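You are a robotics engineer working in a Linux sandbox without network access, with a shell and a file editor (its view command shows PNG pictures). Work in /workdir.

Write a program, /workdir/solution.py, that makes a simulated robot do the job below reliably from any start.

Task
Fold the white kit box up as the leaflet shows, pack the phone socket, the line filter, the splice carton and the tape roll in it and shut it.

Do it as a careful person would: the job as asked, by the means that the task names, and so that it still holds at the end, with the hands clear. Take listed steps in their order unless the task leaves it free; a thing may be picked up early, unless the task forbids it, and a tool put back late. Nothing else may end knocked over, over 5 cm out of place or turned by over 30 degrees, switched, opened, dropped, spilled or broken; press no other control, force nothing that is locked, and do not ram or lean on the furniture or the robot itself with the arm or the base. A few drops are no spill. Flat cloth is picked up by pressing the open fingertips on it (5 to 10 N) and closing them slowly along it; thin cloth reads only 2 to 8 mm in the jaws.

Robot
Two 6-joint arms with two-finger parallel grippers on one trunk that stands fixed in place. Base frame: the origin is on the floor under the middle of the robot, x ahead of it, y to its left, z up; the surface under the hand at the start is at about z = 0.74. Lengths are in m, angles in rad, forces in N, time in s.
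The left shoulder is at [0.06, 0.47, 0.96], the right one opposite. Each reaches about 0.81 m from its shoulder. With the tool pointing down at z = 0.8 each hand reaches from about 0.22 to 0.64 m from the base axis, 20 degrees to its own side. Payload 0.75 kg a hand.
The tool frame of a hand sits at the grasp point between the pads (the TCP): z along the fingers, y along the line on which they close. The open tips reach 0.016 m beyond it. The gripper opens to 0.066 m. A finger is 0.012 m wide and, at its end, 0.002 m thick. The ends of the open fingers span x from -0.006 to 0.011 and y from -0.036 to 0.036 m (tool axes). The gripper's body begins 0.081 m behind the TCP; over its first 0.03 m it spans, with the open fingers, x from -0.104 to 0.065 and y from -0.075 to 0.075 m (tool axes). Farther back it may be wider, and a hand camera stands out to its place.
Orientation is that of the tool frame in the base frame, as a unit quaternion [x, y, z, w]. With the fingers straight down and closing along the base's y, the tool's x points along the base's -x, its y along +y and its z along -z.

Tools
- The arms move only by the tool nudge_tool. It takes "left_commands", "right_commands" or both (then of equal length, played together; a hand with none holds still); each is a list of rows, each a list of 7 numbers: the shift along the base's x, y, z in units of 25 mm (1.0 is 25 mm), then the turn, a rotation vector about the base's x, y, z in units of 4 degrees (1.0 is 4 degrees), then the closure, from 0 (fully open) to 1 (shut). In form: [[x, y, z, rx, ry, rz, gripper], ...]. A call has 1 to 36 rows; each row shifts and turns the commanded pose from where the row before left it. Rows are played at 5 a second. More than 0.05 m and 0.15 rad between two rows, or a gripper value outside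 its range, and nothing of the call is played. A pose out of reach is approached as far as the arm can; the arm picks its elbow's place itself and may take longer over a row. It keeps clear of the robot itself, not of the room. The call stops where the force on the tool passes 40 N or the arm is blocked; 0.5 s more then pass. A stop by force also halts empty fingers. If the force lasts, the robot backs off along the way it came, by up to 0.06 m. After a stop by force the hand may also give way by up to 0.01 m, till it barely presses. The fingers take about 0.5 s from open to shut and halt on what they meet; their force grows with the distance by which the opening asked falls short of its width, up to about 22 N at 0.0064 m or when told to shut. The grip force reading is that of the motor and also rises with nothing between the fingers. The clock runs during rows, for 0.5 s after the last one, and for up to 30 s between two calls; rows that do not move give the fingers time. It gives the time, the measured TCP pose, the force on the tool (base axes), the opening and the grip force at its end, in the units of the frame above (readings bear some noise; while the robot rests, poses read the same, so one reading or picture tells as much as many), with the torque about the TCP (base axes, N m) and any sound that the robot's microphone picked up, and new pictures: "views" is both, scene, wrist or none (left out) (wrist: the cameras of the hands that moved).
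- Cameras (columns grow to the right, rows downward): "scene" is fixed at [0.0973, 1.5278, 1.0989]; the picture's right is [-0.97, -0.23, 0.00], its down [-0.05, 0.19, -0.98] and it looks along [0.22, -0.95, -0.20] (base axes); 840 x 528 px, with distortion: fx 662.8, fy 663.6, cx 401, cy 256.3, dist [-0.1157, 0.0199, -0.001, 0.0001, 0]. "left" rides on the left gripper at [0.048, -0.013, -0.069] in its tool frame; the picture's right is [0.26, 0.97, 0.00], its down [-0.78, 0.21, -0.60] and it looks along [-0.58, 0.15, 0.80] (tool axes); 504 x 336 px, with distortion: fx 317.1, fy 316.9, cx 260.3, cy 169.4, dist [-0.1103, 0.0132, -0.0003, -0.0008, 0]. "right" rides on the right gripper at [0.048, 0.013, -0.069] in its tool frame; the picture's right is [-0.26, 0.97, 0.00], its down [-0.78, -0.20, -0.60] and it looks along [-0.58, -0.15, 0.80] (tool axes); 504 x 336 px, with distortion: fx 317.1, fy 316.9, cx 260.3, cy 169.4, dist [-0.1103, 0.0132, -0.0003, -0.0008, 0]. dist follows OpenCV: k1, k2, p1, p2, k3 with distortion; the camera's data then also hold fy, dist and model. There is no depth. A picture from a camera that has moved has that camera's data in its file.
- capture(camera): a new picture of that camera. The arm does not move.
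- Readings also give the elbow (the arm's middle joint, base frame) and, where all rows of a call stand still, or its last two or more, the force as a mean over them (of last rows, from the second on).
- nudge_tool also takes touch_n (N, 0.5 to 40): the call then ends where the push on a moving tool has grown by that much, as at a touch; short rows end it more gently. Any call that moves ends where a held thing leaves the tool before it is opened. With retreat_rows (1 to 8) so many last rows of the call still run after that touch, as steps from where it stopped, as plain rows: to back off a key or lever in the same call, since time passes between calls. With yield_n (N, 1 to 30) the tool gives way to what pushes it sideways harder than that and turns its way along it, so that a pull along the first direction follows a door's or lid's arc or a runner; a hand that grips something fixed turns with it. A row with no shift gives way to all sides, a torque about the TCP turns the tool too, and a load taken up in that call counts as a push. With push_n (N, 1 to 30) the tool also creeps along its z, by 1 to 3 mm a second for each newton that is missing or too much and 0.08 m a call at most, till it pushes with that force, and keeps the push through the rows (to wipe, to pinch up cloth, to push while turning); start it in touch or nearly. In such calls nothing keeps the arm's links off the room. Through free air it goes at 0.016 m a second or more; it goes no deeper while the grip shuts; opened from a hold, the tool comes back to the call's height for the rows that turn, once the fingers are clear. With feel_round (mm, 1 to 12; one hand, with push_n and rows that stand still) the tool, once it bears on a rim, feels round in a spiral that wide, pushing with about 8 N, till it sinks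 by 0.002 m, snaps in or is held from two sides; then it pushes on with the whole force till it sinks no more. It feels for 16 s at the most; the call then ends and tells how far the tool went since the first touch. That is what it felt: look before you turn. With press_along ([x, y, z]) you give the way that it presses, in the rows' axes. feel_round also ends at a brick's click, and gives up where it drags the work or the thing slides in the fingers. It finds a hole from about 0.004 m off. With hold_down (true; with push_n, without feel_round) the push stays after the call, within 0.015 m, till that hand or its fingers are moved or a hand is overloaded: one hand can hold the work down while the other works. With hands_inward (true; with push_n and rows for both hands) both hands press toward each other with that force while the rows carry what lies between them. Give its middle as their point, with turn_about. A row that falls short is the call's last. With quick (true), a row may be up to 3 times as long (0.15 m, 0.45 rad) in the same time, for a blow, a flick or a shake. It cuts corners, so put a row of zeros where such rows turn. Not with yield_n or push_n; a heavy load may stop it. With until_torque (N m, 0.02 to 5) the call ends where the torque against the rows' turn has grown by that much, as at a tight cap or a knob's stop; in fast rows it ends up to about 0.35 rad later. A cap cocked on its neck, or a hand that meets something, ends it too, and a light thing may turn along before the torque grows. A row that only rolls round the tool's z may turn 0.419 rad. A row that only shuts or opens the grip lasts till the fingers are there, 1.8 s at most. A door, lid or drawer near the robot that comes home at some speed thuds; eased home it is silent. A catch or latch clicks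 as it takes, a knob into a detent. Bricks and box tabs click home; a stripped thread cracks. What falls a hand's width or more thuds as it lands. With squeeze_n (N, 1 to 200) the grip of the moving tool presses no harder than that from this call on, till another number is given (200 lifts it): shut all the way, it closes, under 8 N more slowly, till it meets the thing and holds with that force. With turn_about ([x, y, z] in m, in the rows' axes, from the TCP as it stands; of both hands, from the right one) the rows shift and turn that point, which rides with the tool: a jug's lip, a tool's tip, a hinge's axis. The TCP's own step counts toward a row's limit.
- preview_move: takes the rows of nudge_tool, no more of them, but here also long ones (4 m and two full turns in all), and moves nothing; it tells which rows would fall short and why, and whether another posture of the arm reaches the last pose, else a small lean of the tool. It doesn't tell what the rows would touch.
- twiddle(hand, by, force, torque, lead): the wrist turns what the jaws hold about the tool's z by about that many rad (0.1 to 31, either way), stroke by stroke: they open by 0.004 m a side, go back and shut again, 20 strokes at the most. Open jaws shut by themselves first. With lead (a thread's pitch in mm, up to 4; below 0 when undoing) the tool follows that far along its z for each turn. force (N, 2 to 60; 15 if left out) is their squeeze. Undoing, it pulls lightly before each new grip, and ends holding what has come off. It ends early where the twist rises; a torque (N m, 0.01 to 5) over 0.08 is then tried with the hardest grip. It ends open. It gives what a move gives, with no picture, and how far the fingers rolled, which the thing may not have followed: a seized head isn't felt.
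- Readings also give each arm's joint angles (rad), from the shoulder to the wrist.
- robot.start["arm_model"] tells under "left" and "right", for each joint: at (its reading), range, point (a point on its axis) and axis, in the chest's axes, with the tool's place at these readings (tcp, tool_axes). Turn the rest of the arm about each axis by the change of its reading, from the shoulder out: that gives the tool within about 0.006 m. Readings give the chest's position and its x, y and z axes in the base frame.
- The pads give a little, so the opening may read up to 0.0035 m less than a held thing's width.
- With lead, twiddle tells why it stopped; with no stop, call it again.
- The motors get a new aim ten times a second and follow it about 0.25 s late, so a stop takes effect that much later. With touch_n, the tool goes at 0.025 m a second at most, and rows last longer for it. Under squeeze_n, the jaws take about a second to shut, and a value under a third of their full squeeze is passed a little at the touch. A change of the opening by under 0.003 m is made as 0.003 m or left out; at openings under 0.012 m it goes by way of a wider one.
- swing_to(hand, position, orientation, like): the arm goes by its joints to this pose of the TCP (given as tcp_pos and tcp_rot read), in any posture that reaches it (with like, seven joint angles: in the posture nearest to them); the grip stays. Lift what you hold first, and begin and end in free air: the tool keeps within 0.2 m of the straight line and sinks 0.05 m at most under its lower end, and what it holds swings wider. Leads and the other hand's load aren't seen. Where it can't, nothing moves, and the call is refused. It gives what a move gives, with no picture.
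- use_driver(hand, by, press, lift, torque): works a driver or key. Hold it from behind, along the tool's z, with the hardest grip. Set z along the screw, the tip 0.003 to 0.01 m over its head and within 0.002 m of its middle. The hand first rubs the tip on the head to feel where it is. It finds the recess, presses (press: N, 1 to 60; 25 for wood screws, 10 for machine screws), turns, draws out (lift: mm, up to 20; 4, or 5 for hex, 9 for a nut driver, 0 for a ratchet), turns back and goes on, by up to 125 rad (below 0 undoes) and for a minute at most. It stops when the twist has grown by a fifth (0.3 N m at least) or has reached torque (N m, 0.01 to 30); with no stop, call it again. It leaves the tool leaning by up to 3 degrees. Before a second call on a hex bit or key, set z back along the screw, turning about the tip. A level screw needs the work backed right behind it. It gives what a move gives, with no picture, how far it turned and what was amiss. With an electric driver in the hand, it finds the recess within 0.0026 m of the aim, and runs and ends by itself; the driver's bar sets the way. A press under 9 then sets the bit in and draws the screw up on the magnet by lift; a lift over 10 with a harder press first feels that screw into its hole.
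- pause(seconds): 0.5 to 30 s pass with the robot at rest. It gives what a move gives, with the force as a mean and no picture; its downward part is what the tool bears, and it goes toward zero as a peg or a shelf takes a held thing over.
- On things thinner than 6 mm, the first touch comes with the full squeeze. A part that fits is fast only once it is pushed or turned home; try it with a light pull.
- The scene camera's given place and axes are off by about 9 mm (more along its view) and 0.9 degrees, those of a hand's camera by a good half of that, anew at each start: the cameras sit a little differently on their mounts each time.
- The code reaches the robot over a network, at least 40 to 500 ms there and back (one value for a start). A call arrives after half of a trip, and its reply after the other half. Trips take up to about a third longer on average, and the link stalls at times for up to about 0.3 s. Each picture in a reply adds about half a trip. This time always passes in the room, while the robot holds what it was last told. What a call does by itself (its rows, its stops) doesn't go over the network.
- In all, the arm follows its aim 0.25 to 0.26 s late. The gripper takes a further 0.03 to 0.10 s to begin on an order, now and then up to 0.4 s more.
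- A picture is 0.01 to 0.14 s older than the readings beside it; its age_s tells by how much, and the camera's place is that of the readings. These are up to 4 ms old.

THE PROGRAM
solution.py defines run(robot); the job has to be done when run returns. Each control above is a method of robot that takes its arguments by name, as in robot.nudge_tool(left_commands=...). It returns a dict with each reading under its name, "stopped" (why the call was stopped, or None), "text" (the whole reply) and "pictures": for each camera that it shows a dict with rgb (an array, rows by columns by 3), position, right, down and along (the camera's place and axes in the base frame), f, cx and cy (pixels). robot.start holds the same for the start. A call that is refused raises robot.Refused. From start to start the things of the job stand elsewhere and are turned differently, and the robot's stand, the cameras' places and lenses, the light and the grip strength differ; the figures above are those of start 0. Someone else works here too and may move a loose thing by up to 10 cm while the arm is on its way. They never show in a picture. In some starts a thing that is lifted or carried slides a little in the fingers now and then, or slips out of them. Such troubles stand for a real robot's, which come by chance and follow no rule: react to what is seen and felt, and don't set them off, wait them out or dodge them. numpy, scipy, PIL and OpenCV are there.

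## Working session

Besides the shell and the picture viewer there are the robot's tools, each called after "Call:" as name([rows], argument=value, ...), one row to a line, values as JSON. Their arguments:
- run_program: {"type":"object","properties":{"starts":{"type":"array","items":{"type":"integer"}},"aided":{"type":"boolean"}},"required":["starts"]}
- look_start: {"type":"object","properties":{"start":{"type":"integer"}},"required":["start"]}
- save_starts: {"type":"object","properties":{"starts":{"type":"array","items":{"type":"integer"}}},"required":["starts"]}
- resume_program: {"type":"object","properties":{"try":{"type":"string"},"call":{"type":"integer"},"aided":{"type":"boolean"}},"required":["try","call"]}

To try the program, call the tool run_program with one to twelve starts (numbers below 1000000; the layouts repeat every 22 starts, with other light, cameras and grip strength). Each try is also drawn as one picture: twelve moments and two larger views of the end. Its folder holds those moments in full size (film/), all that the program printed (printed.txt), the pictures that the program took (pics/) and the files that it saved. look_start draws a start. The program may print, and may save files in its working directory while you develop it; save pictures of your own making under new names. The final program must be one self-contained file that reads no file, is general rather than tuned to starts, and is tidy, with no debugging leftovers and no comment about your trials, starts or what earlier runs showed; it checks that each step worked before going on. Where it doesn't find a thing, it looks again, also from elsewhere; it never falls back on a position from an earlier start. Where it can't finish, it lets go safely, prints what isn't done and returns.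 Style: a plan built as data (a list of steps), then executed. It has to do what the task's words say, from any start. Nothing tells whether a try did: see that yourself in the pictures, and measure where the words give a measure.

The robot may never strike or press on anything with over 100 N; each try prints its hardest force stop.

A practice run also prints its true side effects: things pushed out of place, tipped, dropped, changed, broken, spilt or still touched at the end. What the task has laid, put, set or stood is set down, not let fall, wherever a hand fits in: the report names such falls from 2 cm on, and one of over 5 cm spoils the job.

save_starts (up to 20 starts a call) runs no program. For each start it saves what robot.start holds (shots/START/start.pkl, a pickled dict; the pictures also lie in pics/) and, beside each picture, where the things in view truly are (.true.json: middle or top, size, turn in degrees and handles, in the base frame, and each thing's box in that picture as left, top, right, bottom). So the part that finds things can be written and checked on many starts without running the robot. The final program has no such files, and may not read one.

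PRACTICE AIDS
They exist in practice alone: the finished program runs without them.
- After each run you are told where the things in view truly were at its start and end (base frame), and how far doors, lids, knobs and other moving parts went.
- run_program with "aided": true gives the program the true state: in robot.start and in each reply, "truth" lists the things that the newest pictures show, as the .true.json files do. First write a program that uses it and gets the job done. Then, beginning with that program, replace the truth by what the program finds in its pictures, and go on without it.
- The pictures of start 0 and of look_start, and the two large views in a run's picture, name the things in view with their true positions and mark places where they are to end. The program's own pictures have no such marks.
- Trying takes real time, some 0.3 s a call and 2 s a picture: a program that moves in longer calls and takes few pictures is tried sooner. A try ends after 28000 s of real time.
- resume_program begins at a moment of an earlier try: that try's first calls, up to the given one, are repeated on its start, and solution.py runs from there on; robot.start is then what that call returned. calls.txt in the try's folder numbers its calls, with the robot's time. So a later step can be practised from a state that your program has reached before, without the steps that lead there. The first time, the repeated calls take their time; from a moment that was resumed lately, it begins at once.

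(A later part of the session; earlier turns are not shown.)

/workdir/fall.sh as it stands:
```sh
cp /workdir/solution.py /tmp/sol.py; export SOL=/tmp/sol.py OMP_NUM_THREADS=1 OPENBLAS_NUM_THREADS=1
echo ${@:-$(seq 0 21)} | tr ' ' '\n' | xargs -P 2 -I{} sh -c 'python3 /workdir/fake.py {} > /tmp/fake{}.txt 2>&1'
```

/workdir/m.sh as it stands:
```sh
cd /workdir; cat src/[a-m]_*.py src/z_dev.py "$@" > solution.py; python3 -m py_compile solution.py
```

```bash
cd /workdir; cat src/e_fold.py src/g_plan.py
```

```text
# ---------------------------------------------------------------- folding

def in_reach(job):
    """Whether the box lies where both hands reach it; if not, it is slid back there."""
    return bring_to(job, FOLDING_PLACE, (22, 22, 7))


def holding_floor(job, x=0):
    return holding(job, job.left, [x, 55, .5], 35, 16)


def holding_front_wall(job):
    return holding(job, job.right, [0, -90.5, 52], 45, 12, 56)


def fold_ear(job, arm, side, end):
    """One finger sweeps the ear round. A back ear is then pressed against its side wall, so that it stays in."""
    rig, frame, ear = job.rig, job.box.frame, f"{side} {end} ear"
    s, e, height = -SIDE[side], (1 if end == "back" else -1), 30
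    slant = height / np.tan(np.radians(job.box.angles[f"{side} side"]))

    def at(R, inward, beyond, width, up=0):
        tips = [s * (91 + slant - inward + width / 2), e * (92.1 + beyond), height + up]
        return Via(frame @ placed(tips, R), width)
    splay = 30 * np.tan(np.radians(max(0, -job.box.angles[ear])))
    sweep = [(-24 - splay, 26, 8), (8, 32, 40), (26, 22, 52), (36, 2, 52), (36, -16, 52), (30, -28, 46)]
    ways = [(22, 8), (32, 8), (40, 8), (42, 12), (48, 16)]
    hand = lambda lean, roll: leaning(arm.side * EX, roll * s * arm.side, -lean)
    lean, roll = arm.easiest(ways, lambda way: [at(hand(*way), *point).pose for point in sweep])
    R, gap = hand(lean, roll), 7 + .35 * roll
    rig.travel(arm, at(R, *sweep[0], 60).pose, 8, squeeze_n=FULL_SQUEEZE)
    job.touch(ear, between=(-40, 104))
    rig.move(arm, at(R, *sweep[0]), Via())
    rig.move(arm, *[at(R, *point) for point in sweep[1:]], step=9)
    if end == "back":
        rig.move(arm, at(R, slant + gap - 2, -28, gap)._replace(rows=6), Via(rows=2), at(R, *sweep[-1])._replace(rows=4))
    rig.move(arm, at(R, 36, -10, 52), at(R, 36, 22, 52), at(R, 36, 22, 52, 60), step=14)
    job.assume({ear: 90 if end == "back" else 70})


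def front_ear_in(job, side):
    """The left hand holds the floor so near the side wall that one finger keeps the wall from tipping inward."""
    if job.angle(f"{side} front ear") > 55:
        return True
    if not in_reach(job):
        return False
    wall_top = 91 + 52 * cosd(min(job.angle(f"{side} side") + 1, 86))
    with holding_floor(job, (46 - wall_top) * SIDE[side]) as arm:
        fold_ear(job, arm, side, "front")


def back_ears_in(job):
    sides = [side for side in ("right", "left") if job.angle(f"{side} back ear") < 80]
    if not sides:
        return True
    if not in_reach(job):
        return False
    with holding_front_wall(job) as arm:
        for side in sides:
            fold_ear(job, arm, side, "back")


def across_front(job, arm, x, path):
    """Waypoints in front of the box from (roll, opening, y, z of the outer fingertip), with the hand turned as suits the arm."""
    def vias(way):
        result = []
        for roll, width, y, z in path:
            R = leaning(EY, roll, way[0] * np.interp(roll, [10, 42], [1, 0]))
            tips = np.array([x, y, z]) + R[:, 1] * width / 2
            result.append(Via(job.box.frame @ placed(tips, flipped(R) if way[1] else R), width))
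        return result
    ways = [(pitch, flip) for pitch in (0, -12, -20, -28) for flip in (False, True)]
    return vias(arm.easiest(ways, lambda way: [via.pose for via in vias(way)]))


def scoop(job, arm, path):
    """Slide a finger under the inner wall's raised edge, then follow this path there and back."""
    rig = job.rig
    above, before, *stroke = across_front(job, arm, 0, [(36, 34, -213, 70), (36, 34, -213, 4.4), (36, 34, -213, 2.4),
                                                        (36, 34, -192, 2.4), (36, 34, -183, 11), *path, (36, 60, -215, 50)])
    rig.travel(arm, above.pose, above.width, squeeze_n=FULL_SQUEEZE)
    job.touch("front wall", "wall top", between=(-4, 86))
    rig.move(arm, before, Via())
    rig.settle(arm)
    rig.move(arm, *stroke[:3], step=6)
    rig.move(arm, *stroke[3:-3], Via(), step=9)
    rig.move(arm, *stroke[-3:])


def front_wall_up(job):
    if job.angle("front wall") > 14:
        return True
    if in_reach(job) and crease(job, "inner wall", 5, 0, FOLDING_PLACE):
        with holding_floor(job) as arm:
            scoop(job, arm, [(36, 50, -165, 24), (36, 62, -145, 48), (36, 66, -123, 62), (36, 66, -145, 50), (36, 66, -185, 46)])
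            job.assume({"front wall": 26})


def inner_wall_creased(job):
    """With the front wall pinned down, the inner wall is bent over on its own creases."""
    if job.angle("wall top") > 45:
        return True
    if not in_reach(job):
        return False
    with holding(job, job.left, [0, -106, .5], 50, 18, 8) as arm:
        scoop(job, arm, [(40, 42, -172, 24), (44, 44, -155, 32), (46, 44, -138, 32), (48, 44, -127, 26),
                         (44, 50, -160, 34), (40, 60, -200, 42)])
        job.assume({"front wall": 9, "wall top": 60})


def roll_inner_wall(job, arm):
    """The outer finger raises the front wall and backs it; the inner one rocks the inner wall over the ears and down."""
    rig = job.rig
    stages = dict(
        above=[(45, 66, -205, 45)],
        under=[(45, 66, -175, 12), (45, 66, -158, 3.5), (45, 66, -138, 3.5), (45, 66, -132, 12)],
        rise=[(46, 66, -128, 27), (52, 66, -119, 36), (58, 66, -106, 39)],
        upright=[(60, 66, -92, 41)],
        narrow=[(60, 46, -92, 41)],
        level=[(40, 45, -93, 41), (26, 41, -94, 40), (12, 35, -95.5, 40)],
        ease=[(30, 42, -96, 40), (58, 48, -96, 40), (58, 66, -97, 40), (58, 66, -105, 39)],
        down=[(10, 33, -96, 33), (8, 26, -96, 24), (4, 23, -96, 13), (0, 22, -97, 7)],
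        home=[(0, 4, -94.5, 7)],
        off=[(0, 30, -107, 30), (0, 30, -107, 85)])
    vias = iter(across_front(job, arm, -10, sum(stages.values(), [])))
    stages = {name: [next(vias) for _ in path] for name, path in stages.items()}
    rig.travel(arm, stages["above"][0].pose, OPEN, squeeze_n=FULL_SQUEEZE)
    job.touch("front wall", "wall top", between=(-4, 180))
    for name in ("under", "rise", "upright", "narrow", "level", "ease", "upright", "narrow", "level", "down"):
        rig.move(arm, *stages[name], Via(), step=7, spin=.07)
    if arm.miss()[2] < 15:
        click_tabs(job, arm, stages["home"][0].pose)
    rig.move(arm, Via(force=EZ * 0, rows=2), Via(width=30, rows=2), *stages["off"], squeeze_n=FULL_SQUEEZE)


def click_tabs(job, arm, low):
    """Pinch the double wall shut at its foot, ease the tabs into their slots, then grip it at the top and press them home."""
    rig, across = job.rig, job.box.frame[:3, 0]
    loosen = lambda: Via(width=12, force=EZ * 0, rows=2)
    for x in (0, 45, -30):
        at = pose(across * x) @ low
        moves = [([Via(at, 0, rows=5), Via(rows=3), loosen(), Via(rows=2)], FULL_SQUEEZE),
                 ([Via(width=0, rows=3), Via(rows=5), Via(force=-EZ * 12, rows=2), Via(rows=3)], 6),
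                 ([loosen(), pose(EZ * 36) @ at, Via(width=0, rows=3), Via(rows=2), Via(force=-EZ * 14, rows=2), Via(rows=3)], FULL_SQUEEZE),
                 ([Via(force=-EZ * 24, rows=2), Via(rows=3)], FULL_SQUEEZE)]
        if x:
            rig.move(arm, loosen(), pose(EZ * 36) @ at, at)
        for vias, squeeze in moves:
            rig.move(arm, *vias, squeeze_n=squeeze)
            if rig.clicks >= 2:
                return


def inner_wall_rolled(job):
    if job.rig.clicks >= 2:
        job.unsure = {}
        job.assume({**ROLLED, "left side": 89.5, "right side": 89.5})
        return True
    if in_reach(job):
        with holding_floor(job) as arm:
            roll_inner_wall(job, arm)


def back_wall_up(job):
    """Pinch a wing and take the lid up till the back wall stands. Let go, the wall stays a little raised."""
    if job.angle("back wall") > 12:
        return True
    if not in_reach(job):
        return False
    rig, box = job.rig, job.box
    with holding_front_wall(job) as arm:
        def at(wall, lid, up=0):
            T = box.but(angles={"back wall": wall, "lid": lid}).placements()["lid"]
            lean = np.interp(wall + lid, [0, 20, 100], [8, 8, -48])
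            return placed(carry(T, [-87.5, 212, 26 + up]), box.frame[:3, :3] @ pitched(arm, lean))
        rig.travel(arm, at(0, 0, 70), 40, squeeze_n=FULL_SQUEEZE)
        job.touch("back wall", between=(-2, 70))
        job.touch("lid", between=(-12, 30))
        rig.move(arm, at(0, 0), Via(), Via(width=0, rows=4), Via(rows=2))
        rising = [at(wall, np.interp(wall, [0, 20, 90], [0, 10, 16])) for wall in range(14, 85, 10)]
        rig.move(arm, *rising, Via(), step=14)
        rig.move(arm, *rising[:0:-1], at(24, 0), Via(), Via(width=40, rows=3), at(24, 0, 65))
        job.assume({"back wall": 19})


def on_outside(box, panel, along, lid, flap=0):
    """A point on the lid's or the flap's outer face (box axes) when the back wall stands, and the face's inward normal."""
    T = inv(box.frame) @ box.but(angles={"back wall": 90, "lid": lid, "lid flap": flap}).placements()[panel]
    return carry(T, [0, PANELS[panel].hinge + along, -CARD]), T[:3, 2]


def lid_shut(job):
    """The left hand raises the lid, lowers it with one finger and backs the box with the other. The right tucks the flap in."""
    if job.angle("back wall", "lid") > 150 and job.box.points()[:, 2].max() < CARD_TOP + 59:
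        return True
    if not in_reach(job):
        return False
    rig, box, arm, helper = job.rig, job.box, job.left, job.right
    rest, R = min(box.angles["back wall"] + .78 * box.angles["lid"], 70), pitched(helper, 45)
    arc = lambda radius, angle: ([0, 94.6 + radius * cosd(angle), radius * sind(angle)], 48, 4)
    on_lid = lambda along, lid, roll, width: (on_outside(box, "lid", along, lid)[0], roll, width)
    backing = lambda dy, dz=0: box.frame @ corner([0, -96.1 + dy, 38 + dz], R, -1)

    def hooked(lid):
        point = on_outside(box, "lid", 62, lid)[0]
        return point, np.degrees(np.arctan2(point[2] - 43, 96.2 - point[1])), np.hypot(point[2] - 43, 96.2 - point[1]) - 1

    def behind(way, point, roll, width):
        hand = leaning(-EY, roll, way[0])
        tips = np.array(point) - hand[:, 1] * (width / 2 + 1) + EZ * abs(sind(way[0])) * TIP_WIDTH / 2
        return Via(box.frame @ placed(tips, flipped(hand) if way[1] else hand), min(width, OPEN))

    def on_flap(along, lid, flap):
        point, normal = on_outside(box, "lid flap", along, lid, flap)
        return box.frame @ corner(point, R, np.clip(10 * R[:, 0] @ normal, -1, 1))
    raising = [arc(300, rest + 12), arc(275, rest - 8), arc(215, rest - 7),
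               *[arc(np.interp(a, [20, 84], [208, 188]), a) for a in np.linspace(rest, 85, 8)],
               ([0, 104, 88], 48, 10), ([0, 96, 60], 48, 20)]
    lowering = [on_lid(8, 4, 48, 24), on_lid(24, 17, 48, 40), on_lid(28, 32, 46, 54), on_lid(34, 46, 44, 64),
                on_lid(48, 54, 42, 66), hooked(61), hooked(70)]
    ways = [(pitch, flip) for pitch in (0, 12, -12, 20, -20) for flip in (False, True)]
    way = arm.easiest(ways, lambda way: [behind(way, *point).pose for point in raising + lowering + [hooked(92)]])
    rig.travel(arm, behind(way, *raising[0]).pose, 4, squeeze_n=FULL_SQUEEZE)
    rig.travel(helper, backing(-25, 60), 56, squeeze_n=FULL_SQUEEZE)
    job.touch("back wall", "lid")
    rig.move(helper, backing(-15), backing(0), Via())
    rig.move(arm, *[behind(way, *point) for point in raising[1:-2]])
    rig.move(arm, *[behind(way, *point) for point in raising[-2:]], step=14)
    rig.move(arm, *[behind(way, *point) for point in lowering], Via(), step=7)
    rig.settle(arm)
    inward = box.frame[:3, 1] * 2
    rig.move(helper, backing(-38, 10), backing(-40, 70), on_flap(31, 70, 42), on_flap(31, 70, 55))
    pushing = [Via(on_flap(30, 70, angle), force=inward, rows=2) for angle in (70, 85, 100, 115)]
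    rig.play({helper: helper.path(pushing + [Via(rows=2)]), arm: arm.path([Via(force=-inward, rows=4)])})
    rig.play({arm: arm.path([behind(way, *hooked(81))._replace(rows=6), Via(rows=2)]),
              helper: helper.path([Via(on_flap(24, 78, 110), rows=6)])})
    T = helper.true_pose(helper.aim)
    rig.play({helper: helper.path([Via(pose([0, -15, 6]) @ T, force=EZ * 0, rows=2), pose([0, -80, 60]) @ T]),
              arm: arm.path([Via(force=EZ * 0, rows=2)])})
    rig.move(arm, behind(way, *hooked(91))._replace(rows=5), Via(force=-EZ * 4, rows=2), Via(rows=3))
    T = arm.true_pose(arm.aim)
    rig.move(arm, Via(pose([0, 6, 5]) @ T, force=EZ * 0, rows=2), pose([0, 12, 120]) @ T)
    job.assume({"back wall": 89, "lid": 92, "lid flap": 88})


# ---------------------------------------------------------------- the plan

# A step's function checks whether its goal is reached and returns True if so; else it makes one attempt.
Step = namedtuple("Step", "goal work arguments attempts", defaults=((), 5))

PLAN = [
    Step("blank found and left hand calibrated", calibrate, ("left", 13), 3),
    Step("way clear for the blank", make_room, (), 10),
    Step("left side up", crease, ("left side", 62, 146, None), 14),
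    Step("blank in the middle", bring_to, (CREASING_PLACE,)),
    Step("right hand calibrated", calibrate, ("right", 8), 3),
    Step("things found", all_found, (), 2),
    Step("room to fold", make_room, (), 10),
    Step("right side up", crease, ("right side", 75, 152), 16),
    Step("left side upright", crease, ("left side", 75, 152), 8),
    Step("left wing up", crease, ("left lid wing", 84, 174), 16),
    Step("right wing up", crease, ("right lid wing", 84, 174), 16),
    Step("flap up", crease, ("lid flap", 60, 129), 16),
    Step("inner wall's edge raised", crease, ("inner wall", 6.5, 0), 12),
    Step("box in both hands' reach", bring_to, (FOLDING_PLACE,)),
    Step("right front ear in", front_ear_in, ("right",)),
    Step("left front ear in", front_ear_in, ("left",)),
    Step("front wall up", front_wall_up, (), 8),
    Step("inner wall creased", inner_wall_creased),
    Step("inner wall rolled and its tabs home", inner_wall_rolled),
    Step("back ears in", back_ears_in),
    Step("back wall and lid up", back_wall_up),
    *[Step(f"{name} packed", pack, (name,), 12) for name in SIZES],
    Step("lid shut", lid_shut),
]


def reach(job, step):
    """Work at a step till its own check finds it done. Returns whether it did."""
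    for job.attempt in range(step.attempts):
        try:
            if step.work(job, *step.arguments):
                return True
        except Trouble as trouble:
            print(f"{step.goal}: {trouble}")
            job.withdraw()
    return False


def run(robot):
    job = Job(robot)
    steps = list(PLAN)
    while steps and reach(job, steps[0]):
        steps.pop(0)
    job.withdraw()
    print("Not done: " + "; ".join(step.goal for step in steps) if steps else "The box is folded, packed and shut.")
```

```bash
cd /workdir; cat src/f_pack.py; sed -i 's/c.views.append(0)/c.views.append((picture,0,0))/' fake.py; sh m.sh; (time sh fall.sh 0 3) 2>&1 | grep real; tail -3 /tmp/fake0.txt /tmp/fake3.txt
```

```text
# ---------------------------------------------------------------- moving the things

# Where each thing goes in the box, and where the right hand puts things down for the left (box axes).
SLOTS = {"phone socket": (26, -48), "line filter": (-45, -31), "splice carton": (42, 27), "tape roll": (-36, 31)}
HANDOVER = (-70, -160)

# A way to move a thing: the tool's pose where it takes it, the thing as it lies in the jaws, their span, and its goal.
Transfer = namedtuple("Transfer", "pose item span goal")


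def hand_points(width):
    """Points on the fingers and just ahead of the camera and the gripper's body, in tool axes."""
    fingers = [(x, s * (width / 2 + y), TIP[2] - d) for s in (1, -1) for d in range(0, 72, 4)
               for x in (-1.6 - .37 * d, TIP[0], 8.1 + .2 * d) for y in (RECESS * d, TIP_THICKNESS + .44 * d)]
    camera = [(x, y, -60) for x in (35, 50, 65) for y in range(-30, 31, 10)]
    return np.array(fingers + camera + [(x, y, -75) for x in range(-104, 66, 13) for y in range(-75, 76, 15)], float)


def headroom(heights, points):
    return (points[:, 2] - BENCH - heights[cells(points)]).min()


def within_reach(arm, T):
    """Whether the arm gets there and a little higher, and keeps off the robot's body."""
    return carry(T, [TIP, -EZ * 130])[:, 0].min() - 33 * abs(T[0, 1]) > 212 and arm.room([T, pose(EZ * 45) @ T]) > .045


def grasps(arm, item, heights, tilt):
    """The ways in which the hand can take a thing, the plainest first: the tool's pose, the thing in the jaws, their span."""
    quarters = {0: 0, 90: 0 if item.length == item.width else 150} if item.length < OPEN - 4 else {0: 0}
    leeway = 10 if item.width > 50 else 24
    turns = [(q + skew, cost + 2 * abs(skew), item.length if q else item.width) for q, cost in quarters.items()
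             for skew in ([0] if cost else np.linspace(-leeway, leeway, 7))]
    turns = [(a, 0, item.width) for a in range(0, 180, 15)] if item.round else turns
    ways = product(turns, (0, 8, -8), [pitch for pitch in (0, -12, 12, -24, 24, -34, -45) if abs(pitch) <= tilt], (0, 180))
    for (angle, _, span), roll, pitch, flip in sorted(ways, key=lambda way: way[0][1] + 4 * abs(way[1]) + abs(way[2])):
        held = Item(item.name, item.x, item.y, item.yaw + (angle if item.round else (angle + 45) % 90 - 45))
        R = leaning(turn(EZ, item.yaw + angle + flip) @ EY, roll, pitch)
        T = placed([item.x, item.y, BENCH + 5.5 + OPEN / 2 * abs(sind(roll)) + TIP_WIDTH / 2 * abs(sind(pitch))], R)
        if within_reach(arm, T) and headroom(heights, carry(T, hand_points(min(span + 22, OPEN)))) > 2:
            yield T, held, span


def carrying(move, heights):
    """The tool's poses along the way of a transfer, each as low as what lies beneath allows."""
    A, B = move.item, move.goal
    hold, spin = inv(A.frame) @ move.pose, (B.yaw - A.yaw + 180) % 360 - 180
    shares = np.linspace(0, 1, 2 + int(max(np.hypot(B.x - A.x, B.y - A.y) / 18, abs(spin) / 6)))
    items = [Item(A.name, A.x + (B.x - A.x) * t, A.y + (B.y - A.y) * t, A.yaw + spin * t) for t in shares]
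    wide, hand = cv2.dilate(heights, square(13)), hand_points(move.span)
    lifts = [14 - min(headroom(wide, item.points() - EZ * item.height), headroom(wide, carry(item.frame @ hold, hand))) for item in items]
    return [pose(EZ * max(lifts[max(k - 1, 0):k + 2])) @ item.frame @ hold for k, item in enumerate(items)]


def plan_transfer(job, arm, item, places, tilt):
    """The plainest way to take a thing to one of these places (x, y, turns), the earlier the better; or None."""
    heights, best = job.heights(without=item.name), (np.inf, None)
    for rank, (T, held, span) in enumerate(islice(grasps(arm, item, heights, tilt), 24)):
        hold, hand = inv(held.frame) @ T, hand_points(span + 8)
        for order, (x, y, turns) in enumerate(places):
            if 3 * rank + order >= best[0]:
                break
            for yaw in sorted(turns, key=lambda yaw: -cosd(yaw - held.yaw)):
                move = Transfer(T, held, span, Item(item.name, x, y, yaw))
                U = move.goal.frame @ hold
                if (within_reach(arm, U) and headroom(heights, carry(U, hand)) > 1 and heights[cells(move.goal.points())].max() < 4
                        and arm.room([T, *carrying(move, heights), U]) > .045):
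                    best = (3 * rank + order, move)
                    break
    return best[1]


def places_in_box(job, item):
    """Free places on the box's floor round the thing's own slot; the more attempts have failed, the more."""
    offsets = sorted(product(range(-120, 121, 3), repeat=2), key=norm)
    slots = [slot for slot in np.add(SLOTS[item.name], offsets) if (np.abs(slot) + [item.length / 2, item.width / 2] < INSIDE).all()]
    room = cv2.dilate(job.heights(without=item.name), square(3))
    spots = (Item(item.name, *carry(job.box.frame, [*slot, 0])[:2], job.box.yaw) for slot in slots)
    turns = job.box.yaw + np.arange(0, 360, 15 if item.round else 90 if item.length == item.width else 180)
    free = ((spot.x, spot.y, turns) for spot in spots if room[cells(spot.points())].max() < 4)
    return list(islice(free, 21 * 3 ** (job.attempt // 3)))


def places_on_bench(job, item, allowed, near):
    """Bare places with room for a hand around them, the nearest first."""
    free = (distance_from(~job.bare) > 42) & (distance_from(job.heights(without=item.name) > 0) > 60) & allowed
    spots = GRID[::4, ::4][free[::4, ::4] & (GRID[::4, ::4, 0] > 310)]
    return [(x, y, np.arange(0, 360, 30)) for x, y, _ in sorted(spots, key=lambda spot: norm(spot[:2] - near))[:120]]


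def overlook(job, arm, T):
    """A pose just over a grasp from which the camera sees the thing; it leans toward the shoulder as far as it must."""
    heights, axis = cv2.dilate(job.heights(), square(13)), unit(np.cross(EZ, arm.shoulder - T[:3, 3]))
    poses = [placed(carry(T, TIP), turn(axis, lean) @ T[:3, :3]) @ pose([20, 0, -90]) for lean in (0, 8, 16, 24)]
    poses = [pose(EZ * max(0, 30 - headroom(heights, carry(U, hand_points(OPEN))))) @ U for U in poses]
    return next((U for U in poses if arm.room([U]) > .04), poses[-1])


def neighbours(job, item):
    """The other things on the bench that lie near this one, the nearest first."""
    distances = {name: np.hypot(other.x - item.x, other.y - item.y) for name, other in job.items.items()}
    return sorted((name for name in distances if 0 < distances[name] < 130 and not job.packed(name)), key=distances.get)


def transfer(job, arm, name, places_for, tilt=45):
    """Look at a thing from just over it, pick it up and set it down elsewhere. Returns False if the hand has no way to."""
    rig, item = job.rig, job.items[name]
    move = plan_transfer(job, arm, item, places_for(item), tilt)
    if not move:
        return False
    picture = job.picture_from(arm, overlook(job, arm, move.pose))
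    for other in neighbours(job, item):
        job.note_item(picture, other)
    if not job.note_item(picture, name):
        job.lose(name, item.frame[:3, 3])
        raise Trouble(f"the {name} is not where it was")
    item = job.items[name]
    move = plan_transfer(job, arm, item, places_for(item), tilt)
    if not move:
        return False
    holds = lambda: -6 < arm.opening - move.span < 6
    rig.travel(arm, pose(EZ * 45) @ move.pose, min(move.span + 22, OPEN))
    rig.move(arm, pose(EZ * 28) @ move.pose, Via())
    rig.settle(arm, 1.5)
    job.lose(name, item.frame[:3, 3])
    rig.move(arm, move.pose, Via(), step=10)
    if arm.miss()[2] > 7:
        raise Trouble(f"a finger has landed on the {name}")
    rig.move(arm, Via(width=0, rows=4), Via(rows=2))
    if not holds():
        raise Trouble(f"the {name} is not held as planned")
    down = pose(EZ * job.heights()[cells(move.goal.points())].max()) @ move.goal.frame @ inv(move.item.frame) @ move.pose
    arm.bias = np.zeros(6)
    if not rig.move(arm, *carrying(move, job.heights()), Via(), step=18, may_stop=True) or not holds():
        job.lose(name, carry(arm.true_pose(), TIP))
        set_down(job, arm, move)
        raise Trouble(f"the {name} has slipped")
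    job.lose(name, move.goal.frame[:3, 3])
    rig.settle(arm, 2)
    if rig.move(arm, down, Via(), step=10, may_stop=True) and holds():
        job.items[name] = move.goal
    rig.move(arm, Via(width=min(move.span + 8, OPEN), rows=3), Via(rows=1), *carrying(move, job.heights())[-1:], step=14)
    return True


def set_down(job, arm, move):
    """Lower what may still be in the jaws onto what lies beneath, and let it go."""
    T = arm.true_pose()
    if arm.opening > 10:
        foot = carry(T @ inv(move.pose), move.item.points() - EZ * move.item.height)
        job.rig.move(arm, Via(pose(-EZ * max(0, headroom(job.heights(), foot) - 2)) @ T, 0), step=10, may_stop=True)
        job.rig.move(arm, Via(width=min(arm.opening + 10, OPEN), rows=3))


def work_area(job):
    """The distance from where the blank and the fingers that fold it are going to be."""
    flat = [Box(box.x, box.y, box.yaw) for box in (CREASING_PLACE, FOLDING_PLACE)]
    way = [Box(job.box.x, job.box.y, job.box.yaw).toward(CREASING_PLACE, share) for share in (.4, .6, .8)]
    lanes = np.array([np.r_[point, 0] + PANELS[name].outward * (length + d) + np.cross(PANELS[name].outward, EZ) * side
                      for name, (point, length) in CREASES.items() for d in range(0, 45, 3) for side in range(-18, 19, 3)])
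    return distance_from(heights_of(np.concatenate([box.points() for box in flat + way] + [carry(box.frame, lanes) for box in flat])) > 0)


def look_round(job):
    """Look at what is still unknown of the work area, till no part of it could hide a thing."""
    for _ in range(6):
        depth = distance_from(job.bare | job.searched | (job.heights() > 0) | (work_area(job) > 35))
        if depth.max() > 15 and len(job.items) < len(SIZES):
            point = GRID[np.unravel_index(depth.argmax(), depth.shape)]
            job.searched |= norm(GRID - point, axis=2) < 25
            with suppress(Trouble):
                job.survey(*point[:2])


def make_room(job):
    """Put aside the things that lie where the box is to be folded, as far as the calibrated hands can."""
    job.look()
    look_round(job)
    for name in list(job.lost):
        job.find(name)
    distance = work_area(job)
    in_the_way = [name for name, item in job.items.items() if distance[cells(item.points())].min() < 8]
    aside = lambda item: places_on_bench(job, item, distance > 55, item.frame[:2, 3])
    for further in ([], LOOKOUTS[-2:]) if in_the_way else ():
        for x, y in further:
            job.survey(x, y)
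        if any(transfer(job, arm, name, aside) for name in in_the_way for arm in job.calibrated()[::-1]):
            return False
    return True


def all_found(job):
    return all(job.find(name) for name in SIZES)


def pack(job, name):
    """The left hand packs. What it cannot take as it lies is first put where it can, or is freed of its neighbours."""
    job.look()
    item = job.find(name)
    if job.packed(name):
        return True
    if not transfer(job, job.left, name, lambda thing: places_in_box(job, thing), 24):
        handy = (norm(GRID[..., :2] - job.left.shoulder[:2], axis=2) < 575) & (norm(GRID[..., :2] - [item.x, item.y], axis=2) > 25)
        point = carry(job.box.frame, [*HANDOVER, 0])[:2]
        for other, arm in product([name] + neighbours(job, item), (job.right, job.left)):
            if other in job.items and transfer(job, arm, other, lambda thing: places_on_bench(job, thing, handy, point)):
                return False
        job.lose(name, item.frame[:3, 3])
real	0m55.304stail: option used in invalid context -- 3
```

```bash
cd /workdir; cat /tmp/fake0.txt | tr '\n' '|' | sed 's/  */ /g' | cut -c1-3500; echo; echo; cat /tmp/fake3.txt | tr '\n' '|' | sed 's/  */ /g' | cut -c1-3500
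```

```text
lid shut: the box is not to be made out|lid shut: the box is not to be made out|lid shut: the box is not to be made out|lid shut: the box is not to be made out|Not done: lid shut|# 0 blank found and left hand calibrated c0 t0| cal 13 []|# 1 way clear for the blank c17 t58| plan l phone n120 tilt0 skew0 -> 554,540| plan l phone n120 tilt0 skew0 -> 554,540| plan l line f n120 tilt45 skew0 -> 362,-168| plan l line f n120 tilt45 skew0 -> 458,-132| plan l splice n120 tilt0 skew0 -> 470,612| plan l splice n120 tilt0 skew0 -> 470,612| plan l tape r n120 tilt34 skew0 -> 350,-168| plan l tape r n120 tilt34 skew0 -> 350,-168|# 2 left side up c52 t156|# 3 blank in the middle c75 t219|# 4 right hand calibrated c81 t237| cal 8 []|# 5 things found c92 t279|# 6 room to fold c92 t279|# 7 right side up c92 t279|# 8 left side upright c123 t367|# 9 left wing up c131 t386|# 10 right wing up c162 t465|# 11 flap up c193 t554|# 12 inner wall's edge raised c216 t614|# 13 box in both hands' reach c224 t635|# 14 right front ear in c230 t653|# 15 left front ear in c240 t686|# 16 front wall up c250 t722|# 17 inner wall creased c261 t758|# 18 inner wall rolled and its tabs home c272 t793| ! 287 heard: click, click|# 19 back ears in c290 t847|# 20 back wall and lid up c309 t907|# 21 phone socket packed c321 t948| plan l phone n21 tilt0 skew0 -> 411,87| plan l phone n21 tilt0 skew0 -> 411,87|# 22 line filter packed c330 t975| plan l line f n21 None| plan r line f n120 tilt0 skew0 -> 326,-24| plan r line f n120 tilt0 skew0 -> 326,-24| plan l line f n21 tilt0 skew0 -> 340,104| plan l line f n21 tilt0 skew0 -> 340,104|# 23 splice carton packed c348 t1021| plan l splice n21 tilt0 skew0 -> 427,162| plan l splice n21 tilt0 skew0 -> 427,162|# 24 tape roll packed c357 t1048| plan l tape r n21 None|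 plan r tape r n120 tilt0 skew0 -> 326,-24| plan r tape r n120 tilt0 skew0 -> 326,-24| plan l tape r n21 tilt0 skew0 -> 349,166| plan l tape r n21 tilt0 skew0 -> 349,166|# 25 lid shut c375 t1095| d4.4 BW LID| d4.3+ BW LID| d4.3++ BW LID| d4.5++ BW LID FL RS RBE RW LS LBE LW| d4.5++ BW LID FL RS RBE RW LS LBE LW| d4.5++ BW LID FL RS RBE RW LS LBE LW| d4.5++ BW LID FL RS RBE RW LS LBE LW| TROUBLE c395 the box is not to be made out| d4.4 BW LID| d4.3+ BW LID| d4.2++ BW LID| d4.5++ BW LID FL RS RBE RW LS LBE LW| d4.5++ BW LID FL RS RBE RW LS LBE LW| d4.5++ BW LID FL RS RBE RW LS LBE LW| d4.5++ BW LID FL RS RBE RW LS LBE LW| TROUBLE c403 the box is not to be made out| d4.4 BW LID| d4.2+ BW LID| d4.1++ BW LID| d4.5++ BW LID FL RS RBE RW LS LBE LW| d4.5++ BW LID FL RS RBE RW LS LBE LW| d4.5++ BW LID FL RS RBE RW LS LBE LW| d4.5++ BW LID FL RS RBE RW LS LBE LW| TROUBLE c414 the box is not to be made out| d4.4 BW LID| d4.2+ BW LID| d4.0++ BW LID| d4.5++ BW LID FL RS RBE RW LS LBE LW| d4.5++ BW LID FL RS RBE RW LS LBE LW| d4.5++ BW LID FL RS RBE RW LS LBE LW| d4.5++ BW LID FL RS RBE RW LS LBE LW| TROUBLE c422 the box is not to be made out|real 55 sim 1253.5999999999995 |||


lid shut: the box is not to be made out|lid shut: the box is not to be made out|lid shut: the box is not to be made out|lid shut: the box is not to be made out|Not done: lid shut|# 0 blank found and left hand calibrated c0 t0| cal 13 []|# 1 way clear for the blank c17 t61|# 2 left side up c20 t74|# 3 blank in the middle c48 t155|# 4 right hand calibrated c54 t172| cal 8 []|# 5 things found c65 t210|# 6 room to fold c69 t221|# 7 right side up c69 t221|# 8 left side upright c101 t310|# 9 left wing up c109 t334|# 10 right wing up c140 t411|# 11 flap up c172 t508| d1.1 FL| d0.6+ FL|# 12 inner wall's edge raised c196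 t570|# 13 box in both hands' reach c204 t593|# 14 right front ear in c210 t606|# 15 left front ear in c220 t638|# 16 front wall up c230 t671| d1.2 FW WT| d0.7+ FW WT|# 17 inner wall creased c242 t711|# 18 inner wall rolled and its tabs home c254 t747| ! 269 heard: click, click|# 19 back ears in c272 t798|# 20 back wall and lid up c291 t858|# 21 phone socket packed c303 t903| plan l phone n21 None| plan r phone n120 tilt0 skew0 -> 326,-24| plan r phone n120 tilt0 skew0 -> 326,-24| plan l phone n21 tilt0 skew0 -> 411,87| plan l phone n21 tilt0 skew0 -> 411,87|# 22 line filter packed c321 t947| plan l line f n21 None| plan r line f n120 tilt0 skew0 -> 326,-24| plan r line f n120 tilt0 skew0 -> 326,-24| plan l line f n21 tilt0 skew0 -> 340,104| plan l line f n21 tilt0 skew0 -> 340,104|# 23 splice carton packed c339 t995| plan l splice n21 None| plan r splice n120 tilt0 skew0 -> 326,-24| plan r splice n120 tilt0 skew0 -> 326,-24| plan l splice n21 tilt0 skew0 -> 427,162| plan l splice n21 tilt0 skew0 -> 427,162|# 24 tape roll packed c357 t1047| plan l tape r n21 None| plan r tape r n120 tilt0 skew0 -> 326,-24| plan r tape r n120 tilt0 skew0 -> 326,-24| plan l tape r n21 tilt0 skew0 -> 349,166| plan l tape r n21 tilt0 skew0 -> 349,166|# 25 lid shut c375 t1094| d4.4 BW LID| d4.2+ BW LID| d4.1++ BW LID| d4.5++ BW LID FL RS RBE RW LS LBE LW| d4.5++ BW LID FL RS RBE RW LS LBE LW| d4.5++ BW LID FL RS RBE RW LS LBE LW| d4.5++ BW LID FL RS RBE RW LS LBE LW| TROUBLE c395 the box is not to be made out| d4.4 BW LID| d4.3+ BW LID| d4.2++ BW LID| d4.5++ BW LID FL RS RBE RW LS LBE LW| d4.5++ BW LID FL RS RBE RW LS LBE LW| d4.5++ BW LID FL RS RBE RW LS LBE LW| d4.5++ BW LID FL RS RBE RW LS LBE LW| TROUBLE c406 the box is not to be made out| d4.4 BW LID| d4.3+ BW LID| d4.1++ BW LID| d4.5++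 BW LID FL RS RBE RW LS LBE LW| d4.5++ BW LID FL RS RBE RW LS LBE LW| d4.5++ BW LID FL RS RBE RW LS LBE LW| d4.5++ BW LID FL RS RBE RW LS LBE LW| TROUBLE c414 the box is not to be made out| d4.4 BW LID| d4.4+ BW LID| d4.3++ BW LID| d4.5++ BW LID FL RS RBE RW LS LBE LW| d4.5++ BW LID FL RS RBE RW LS LBE LW| d4.5++ BW LID FL RS RBE RW LS LBE LW| d4.5++ BW LID FL RS RBE RW LS LBE LW| TROUBLE c425 the box is not to be made out|real 54 sim 1257.3999999999994 |||
```

```bash
cd /workdir; cat src/b_vision.py | sed -n 1,330p
```

```text
# ---------------------------------------------------------------- the box

# Box axes: origin in the middle of the floor's inner face, x to the right side, y to the lid.
CARD, CARD_TOP = 1.6, 741.6
Panel = namedtuple("Panel", "parent hinge outward outline")


def both_halves(half):
    half = np.array(half, float)
    return np.r_[half, half[::-1] * [-1, 1]]


def box_panels():
    panels = {
        "floor": Panel(None, None, None, both_halves([(91, -94.5), (91, 94.6)])),
        "front wall": Panel("floor", -94.5, -EY, both_halves([(91, -146.6), (91, -94.5)])),
        "wall top": Panel("front wall", -146.6, -EY, both_halves([(88.5, -151.4), (91, -146.6)])),
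        "inner wall": Panel("wall top", -151.4, -EY, both_halves(
            [(32.7, -202.1), (35, -204.1), (66.5, -204.1), (68.2, -202.1), (85.5, -202.1), (88.5, -151.4)])),
        "back wall": Panel("floor", 94.6, EY, both_halves([(91, 94.6), (91, 146.7)])),
        "lid": Panel("back wall", 146.7, EY, both_halves([(87.5, 146.7), (87.5, 328.7)])),
        "lid flap": Panel("lid", 328.7, EY, both_halves([(83.5, 328.7), (71.7, 373.4)])),
    }
    for side, s in (("right", 1), ("left", -1)):
        mirrored = lambda points: (np.array(points, float) * [s, 1])[::s]
        panels[f"{side} side"] = Panel("floor", 91 * s, EX * s, mirrored([(91, -92.1), (142.9, -92.1), (142.9, 92.1), (91, 92.1)]))
        panels[f"{side} front ear"] = Panel(f"{side} side", -92.1, -EY, mirrored(
            [(92.8, -92.1), (92.8, -152.5), (131.2, -152.5), (141.4, -132.6), (141.4, -92.1)]))
        panels[f"{side} back ear"] = Panel(f"{side} side", 92.1, EY, mirrored(
            [(92.8, 92.1), (141.5, 92.1), (141.5, 128.4), (131.5, 148.4), (92.8, 148.4)]))
        panels[f"{side} lid wing"] = Panel("lid", 87.5 * s, EX * s, mirrored(
            [(87.5, 150.6), (100.3, 154.4), (113.2, 166.8), (123.2, 182.2), (132.6, 200.5), (132.6, 306.2), (87.5, 324.2)]))
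    return panels


PANELS = box_panels()
ROLLED = {"front wall": 90, "wall top": 87.5, "inner wall": 92, "left front ear": 90, "right front ear": 90}


def rim_samples(outline, spacing=4):
    """Points along a panel's edges, with the direction that leads off the panel."""
    points, outward = [], []
    for a, b in zip(outline, np.roll(outline, -1, 0)):
        length = norm(b - a)
        if length > 7:
            along, n = (b - a) / length, max(1, int((length - 4) / spacing))
            points += [[*(a + along * (2 + (k + .5) * (length - 4) / n)), 0] for k in range(n)]
            outward += [[along[1], -along[0], 0]] * n
    return np.reshape(points, (-1, 3)), np.reshape(outward, (-1, 3))


def is_cut(name, points):
    """Which of a panel's rim points lie on a cut edge rather than on a crease."""
    creases = [panel for other, panel in PANELS.items() if panel.parent and name in (other, panel.parent)]
    return np.all([np.abs(points @ np.abs(panel.outward) - panel.hinge) > .1 for panel in creases], 0)


def family(name):
    """A panel and all that hang on it."""
    return [name] + [member for child, panel in PANELS.items() if panel.parent == name for member in family(child)]


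def half_planes(outline):
    hull = cv2.convexHull(np.float32(outline))[:, 0].astype(float)
    normals = np.array([unit([dy, -dx]) for dx, dy in np.roll(hull, -1, 0) - hull])
    return normals.T, (normals * hull).sum(1)


def face_samples(outline, spacing=3):
    """Points all over a convex outline."""
    (normals, limits), low, high = half_planes(outline), outline.min(0), outline.max(0)
    xs, ys = (np.linspace(a, b, int((b - a) / spacing) + 2) for a, b in zip(low, high))
    points = np.array([(x, y, 0) for x in xs for y in ys])
    return points[(points[:, :2] @ normals - limits < .5).all(1)]


FACES = {name: face_samples(panel.outline) for name, panel in PANELS.items()}
RIMS = {name: rim_samples(panel.outline) for name, panel in PANELS.items()}
RIM_POINTS, RIM_OUTWARD = map(np.concatenate, zip(*RIMS.values()))
RIM_OWNER = np.concatenate([[k] * len(points) for k, (points, _) in enumerate(RIMS.values())]).astype(int)
RIM_PANEL = np.array(list(PANELS))[RIM_OWNER]
RIM_CUT = np.concatenate([is_cut(name, points) for name, (points, _) in RIMS.items()])
HULLS = {name: half_planes(panel.outline) for name, panel in PANELS.items()}


class Box:
    """Where the box lies and how far each panel is folded."""

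    def __init__(self, x, y, yaw, angles=None):
        self.x, self.y, self.yaw = x, y, yaw
        self.angles = dict(angles or dict.fromkeys(PANELS, 0.))

    def but(self, dx=0, dy=0, dyaw=0, angles=()):
        return Box(self.x + dx, self.y + dy, self.yaw + dyaw, {**self.angles, **dict(angles)})

    @property
    def frame(self):
        return pose([self.x, self.y, CARD_TOP], about_z(np.radians(self.yaw)))

    def placements(self):
        """For each panel, the pose that takes points of the flat blank to the base frame."""
        placed = {"floor": self.frame}
        for name, panel in list(PANELS.items())[1:]:
            placed[name] = placed[panel.parent]
            if self.angles[name]:
                pivot = np.abs(panel.outward) * panel.hinge - EZ * CARD / 2
                R = turn(np.cross(panel.outward, EZ), self.angles[name])
                placed[name] = placed[name] @ pose(pivot - R @ pivot, R)
        return placed

    def points(self):
        return np.concatenate([carry(T, FACES[name]) for name, T in self.placements().items()])

    def toward(self, other, share):
        """The box this share of the way to another place, turning about the middle of the blank."""
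        start, end = (carry(box.frame, EY * 85) for box in (self, other))
        yaw = self.yaw + (other.yaw - self.yaw) * share
        return Box(*(start + (end - start) * share - turn(EZ, yaw) @ EY * 85)[:2], yaw, self.angles)

    def rim(self, depths=0):
        """The panels' edges, at these depths under their inner faces: points, directions along them and off the panels."""
        T = np.array(list(self.placements().values()))[RIM_OWNER]
        turned = lambda vectors: (T[:, :3, :3] @ vectors[..., None])[..., 0]
        return (turned(RIM_POINTS - np.multiply.outer(depths, EZ)) + T[:, :3, 3],
                turned(np.cross(EZ, RIM_OUTWARD)), turned(RIM_OUTWARD))

    def faces(self, eye):
        """For each panel, whether the eye sees its outer face, and whether the face seen is bright."""
        T = np.array(list(self.placements().values()))
        outer = ((eye - T[:, :3, 3]) * T[:, :3, 2]).sum(1) < 0
        return outer, ~outer | (T[:, 2, 2] < -.4)

    def seen_through(self, eye, points):
        """The panel met first on each line of sight through these points (-1 for none), and at what share of their distance."""
        first, nearest = np.full(points.shape[:-1], -1), np.full(points.shape[:-1], np.inf)
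        for k, ((normals, limits), T) in enumerate(zip(HULLS.values(), self.placements().values())):
            e, p = (eye - T[:3, 3]) @ T[:3, :3], (points - T[:3, 3]) @ T[:3, :3]
            drop = e[2] - p[..., 2]
            reach = (e[2] + CARD * (e[2] < 0)) / np.where(np.abs(drop) < 1e-6, 1e-6, drop)
            hit = e[:2] + (p[..., :2] - e[:2]) * reach[..., None]
            met = (reach > 0) & (reach < nearest) & (hit @ normals - limits < .2).all(-1)
            first[met], nearest[met] = k, reach[met]
        return first, nearest


# ---------------------------------------------------------------- pictures

def square(size):
    return np.ones((size, size), np.uint8)


class Picture:
    """A hand camera's picture, the pose from which it was taken, and how card-like each pixel is."""

    def __init__(self, shot, arm):
        self.rgb, self.q = np.asarray(shot["rgb"]), arm.q.copy()
        self.focal, self.centre = np.array([shot["f"], shot.get("fy", shot["f"])]), np.array([shot["cx"], shot["cy"]])
        self.dist = np.array(shot.get("dist", np.zeros(5)), float)
        axes = Rotation.from_matrix(np.array([shot["right"], shot["down"], shot["along"]]).T).as_matrix()
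        self.pose = pose(np.array(shot["position"]) * 1000, axes)
        self.mount = inv(arm.reported) @ self.pose
        self.smooth = cv2.GaussianBlur(self.rgb.astype(np.float32), (0, 0), .7)
        red, _, blue = cv2.split(cv2.GaussianBlur(self.smooth, (0, 0), .8) + 1)
        self.level = np.percentile(red, 85)
        self.black = np.maximum(red, blue) < .36 * self.level
        self.dark = cv2.dilate(cv2.erode(np.uint8(self.black), square(5)), square(13))
        self.tint, self.blue = blue / red, np.ascontiguousarray(self.smooth[..., 2])
        lines = cv2.dilate(cv2.morphologyEx(self.blue, cv2.MORPH_BLACKHAT, square(7)), square(3))
        self.thin_lines = np.clip(lines / (.14 * self.level), 0, 1)

    def judge(self, card_tint, bench_tint):
        self.card = np.clip((self.tint - bench_tint) / (card_tint - bench_tint) * 2 - .5, 0, 1).astype(np.float32)
        self.card[self.smooth.max(2) < 60] = 0
        self.paleness, self.bench_tint = np.float32(self.blue - bench_tint * self.smooth[..., 0]), bench_tint

    def project(self, points, T=None):
        T = self.pose if T is None else T
        c = (points - T[:3, 3]) @ T[:3, :3]
        xy = c[..., :2] / np.maximum(c[..., 2:], 1)
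        x, y, k = xy[..., 0], xy[..., 1], self.dist
        r2 = np.minimum(x * x + y * y, 2.5)
        radial = 1 + k[0] * r2 + k[1] * r2 * r2
        bent = np.stack([x * radial + 2 * k[2] * x * y + k[3] * (r2 + 2 * x * x),
                         y * radial + k[2] * (r2 + 2 * y * y) + 2 * k[3] * x * y], -1)
        return bent * self.focal + self.centre

    def shows(self, pixels, border=4):
        size = np.array(self.rgb.shape[1::-1])
        return ((pixels > border) & (pixels < size - 1 - border)).all(-1)


def sample(image, pixels):
    if not pixels.size:
        return np.zeros(pixels.shape[:-1])
    flat = np.float32(np.clip(pixels, -1e4, 1e4)).reshape(len(pixels), -1, 2)
    return cv2.remap(image, flat, None, cv2.INTER_LINEAR, borderMode=cv2.BORDER_REPLICATE).reshape(pixels.shape[:-1])


def peaks(values, steps, least):
    """For each row of values, where among these half-pixel steps its peak lies; NaN if it has none this high."""
    i, each = np.clip(values.argmax(1), 1, len(steps) - 2), np.arange(len(values))
    a, b, c = values[each, i - 1], values[each, i], values[each, i + 1]
    return np.where((b > least) & (b >= a) & (b >= c), steps[i] + .5 * np.clip(.5 * (a - c) / (a - 2 * b + c - 1e-6), -1, 1), np.nan)


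def find_edges(image, pixels, normals, reach, contrast):
    """The strongest fall in brightness along each normal: where it is, and whether there is one."""
    steps = np.arange(-reach - 1.5, reach + 1.6, .5)
    values = sample(image, pixels[:, None] + normals[:, None] * steps[:, None])
    offsets = peaks(values[:, :-4] - values[:, 4:], steps[2:-2], contrast)
    return pixels + normals * np.nan_to_num(offsets)[:, None], ~np.isnan(offsets)


def image_normals(picture, points, along, outward, T=None):
    pixels = picture.project(points, T)
    d = picture.project(points + along, T) - pixels
    normals = d[:, ::-1] * [1, -1] / (norm(d, axis=1, keepdims=True) + 1e-9)
    return pixels, normals * np.sign(((picture.project(points + outward, T) - pixels) * normals).sum(1))[:, None]


Edges = namedtuple("Edges", "index depths points pixels normals outline")


def box_edges(picture, box, T=None, cuts=False):
    """The rim points where bright card ends against the bench, and with cuts also those where it ends at a dark cut edge.

    The outer faces of standing panels take on the bench's colour and do not count as bright.
    """
    eye = (picture.pose if T is None else T)[:3, 3]
    outer, bright = box.faces(eye)
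    depths = CARD * (outer & bright)[RIM_OWNER]
    points, along, outward = box.rim(depths)
    sight = (points - eye) / norm(points - eye, axis=1, keepdims=True)
    aside = np.cross(along, sight)
    width = norm(aside, axis=1) + 1e-9
    aside *= (np.sign((aside * outward).sum(1)) * np.where(bright[RIM_OWNER], 1, -1) / width)[:, None]
    panels, shares = box.seen_through(eye, points + np.array([-2.5, 0, 1, 3.2])[:, None, None] * aside)
    outline = (panels[2:] < 0).all(0) & (RIM_CUT | (depths > 0))
    cut = RIM_CUT & ((outward * sight).sum(1) < -.6) & ((shares[1] > .996) | (panels[1] == RIM_OWNER))
    keep = (panels[0] >= 0) & bright[panels[0]] & (width > .45) & (outline | cut & cuts)
    pixels, normals = image_normals(picture, points[keep], along[keep], aside[keep], T)
    return Edges(np.flatnonzero(keep), depths, points[keep], pixels, normals, outline[keep])


def in_sight(picture, pixels):
    return picture.shows(pixels) & (sample(picture.hidden, pixels) == 0)


def search_box(pictures, box, shift, spin, stride, leave_out=()):
    """Slide and turn the box's outline over the pictures; the best place and its score."""
    grid, angles = np.arange(-shift, shift + 1e-6, stride), np.linspace(-spin, spin, 2 * int(spin * 2.2 / stride) + 1)
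    shifts = np.array([(x, y, 0) for x in grid for y in grid])
    middle, scores = carry(box.frame, EY * 80), np.zeros((len(angles), len(shifts)))
    for picture in pictures:
        edges = box_edges(picture, box)
        chosen = np.flatnonzero(~np.isin(RIM_PANEL[edges.index], leave_out))[::3]
        pixel_stride = stride * picture.focal[0] / (picture.pose[2, 3] - CARD_TOP) * .8
        blurred = cv2.GaussianBlur(picture.card, (0, 0), pixel_stride / 2)
        for score, angle in zip(scores, angles if len(chosen) else ()):
            across = edges.normals[chosen] @ turn(EZ, -angle)[:2, :2].T * pixel_stride
            pixels = picture.project((edges.points[chosen] - middle) @ turn(EZ, angle).T + middle + shifts[:, None])
            score += ((sample(blurred, pixels - across) - sample(blurred, pixels + across)) * in_sight(picture, pixels)).sum(1)
    a, k = np.unravel_index(scores.argmax(), scores.shape)
    origin = turn(EZ, angles[a]) @ (box.frame[:3, 3] - middle) + middle + shifts[k]
    return Box(*origin[:2], box.yaw + angles[a], box.angles), scores.max()


def search_angles(pictures, box, ranges, step, reach=3.5):
    """The box with these panels at the angles that explain the pictures best, and their lead over quite other angles."""
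    def evidence(picture, candidate):
        e = box_edges(picture, candidate, cuts=True)
        fall = sample(picture.card, e.pixels - reach * e.normals) - sample(picture.card, e.pixels + reach * e.normals)
        return (np.where(e.outline, fall, sample(picture.thin_lines, e.pixels + e.normals)) - .4) @ in_sight(picture, e.pixels)
    grid = np.array(list(product(*[np.arange(low, high + 1, step) for low, high in ranges.values()])))
    boxes = [box.but(angles=zip(ranges, angles)) for angles in grid]
    scores = np.array([sum(evidence(picture, candidate) for picture in pictures) for candidate in boxes])
    scores -= .01 * np.abs(grid - [box.angles[name] for name in ranges]).sum(1)
    best = scores.argmax()
    return boxes[best], scores[best] - scores[np.abs(grid - grid[best]).max(1) > 20].max(initial=-np.inf)


def best_angles(pictures, box, loose):
    """Search the loose panels' angles one by one, but a wall's together with that of the panel on it."""
    chains, leads = [("front wall", "wall top"), ("back wall", "lid")], [np.inf]
    for group in chains + [(name,) for name in PANELS if name not in sum(chains, ())]:
        ranges = {name: loose[name] for name in group if name in loose}
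        if len(ranges) == 2:
            box, lead = search_angles(pictures, box, ranges, 6, 7)
            box = search_angles(pictures, box, {name: box.angles[name] + np.array([-9, 9]) for name in ranges}, 2)[0]
        elif ranges:
            box, lead = search_angles(pictures, box, ranges, 3)
        leads += [lead] if ranges else []
    return box, min(leads)


def match_box(picture, edges, reach):
    """How far along its normal the picture has each edge point, NaN if nowhere. An outline must part card from bench."""
    steps = np.arange(-reach - 4, reach + 4.1, .5)
    pixels = edges.pixels[:, None] + edges.normals[:, None] * steps[:, None]
    along = edges.normals[:, None, ::-1] * [2, -2]
    blue, pale, card = (sum(sample(image, pixels + k * along) for k in (-1, 0, 1)) / 3
                        for image in (picture.blue, picture.paleness, picture.card))
    at = lambda values, offset: values[:, 7 + offset:len(steps) - 7 + offset]
    outline = (at(pale, -2) - at(pale, 2)) * 2 * np.clip(2 * (at(card, -4) - at(card, 7)), 0, 1)
    return peaks(np.where(edges.outline[:, None], outline, at(blue, -2) - at(blue, 2)), at(steps[None], 0)[0], .07 * picture.level)


class Freedom:
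    """What a fit may vary about a box: its place, the angles of the loose panels, and a little those of the standing ones."""

    def __init__(self, box, loose):
        locked = ROLLED if box.angles["inner wall"] else ()
        self.box, self.names = box, [name for name in PANELS if name in loose or box.angles[name] and name not in locked]
        self.known = np.diag(np.r_[20, 20, 7, [15 if name in loose else 1.5 for name in self.names]] ** -2.)
        self.wanted = np.r_[1, 1, 2.5, [.3 * (name in loose) for name in self.names]]
        self.motions = np.array([self.varied(d).rim()[0] - self.varied(-d).rim()[0] for d in np.eye(len(self.known)) / 2])

    def varied(self, x):
        return self.box.but(*x[:3], {name: self.box.angles[name] + d for name, d in zip(self.names, x[3:])})

    def slopes(self, picture, edges, T=None):
        return ((picture.project(edges.points + self.motions[:, edges.index], T) - edges.pixels) * edges.normals).sum(-1).T

    def doubts(self, information):
        """What stays uncertain, as mm at the box's edges."""
        return np.sqrt(np.diag(inv(self.known + information))) * self.wanted

    def promise(self, picture, T=None):
```

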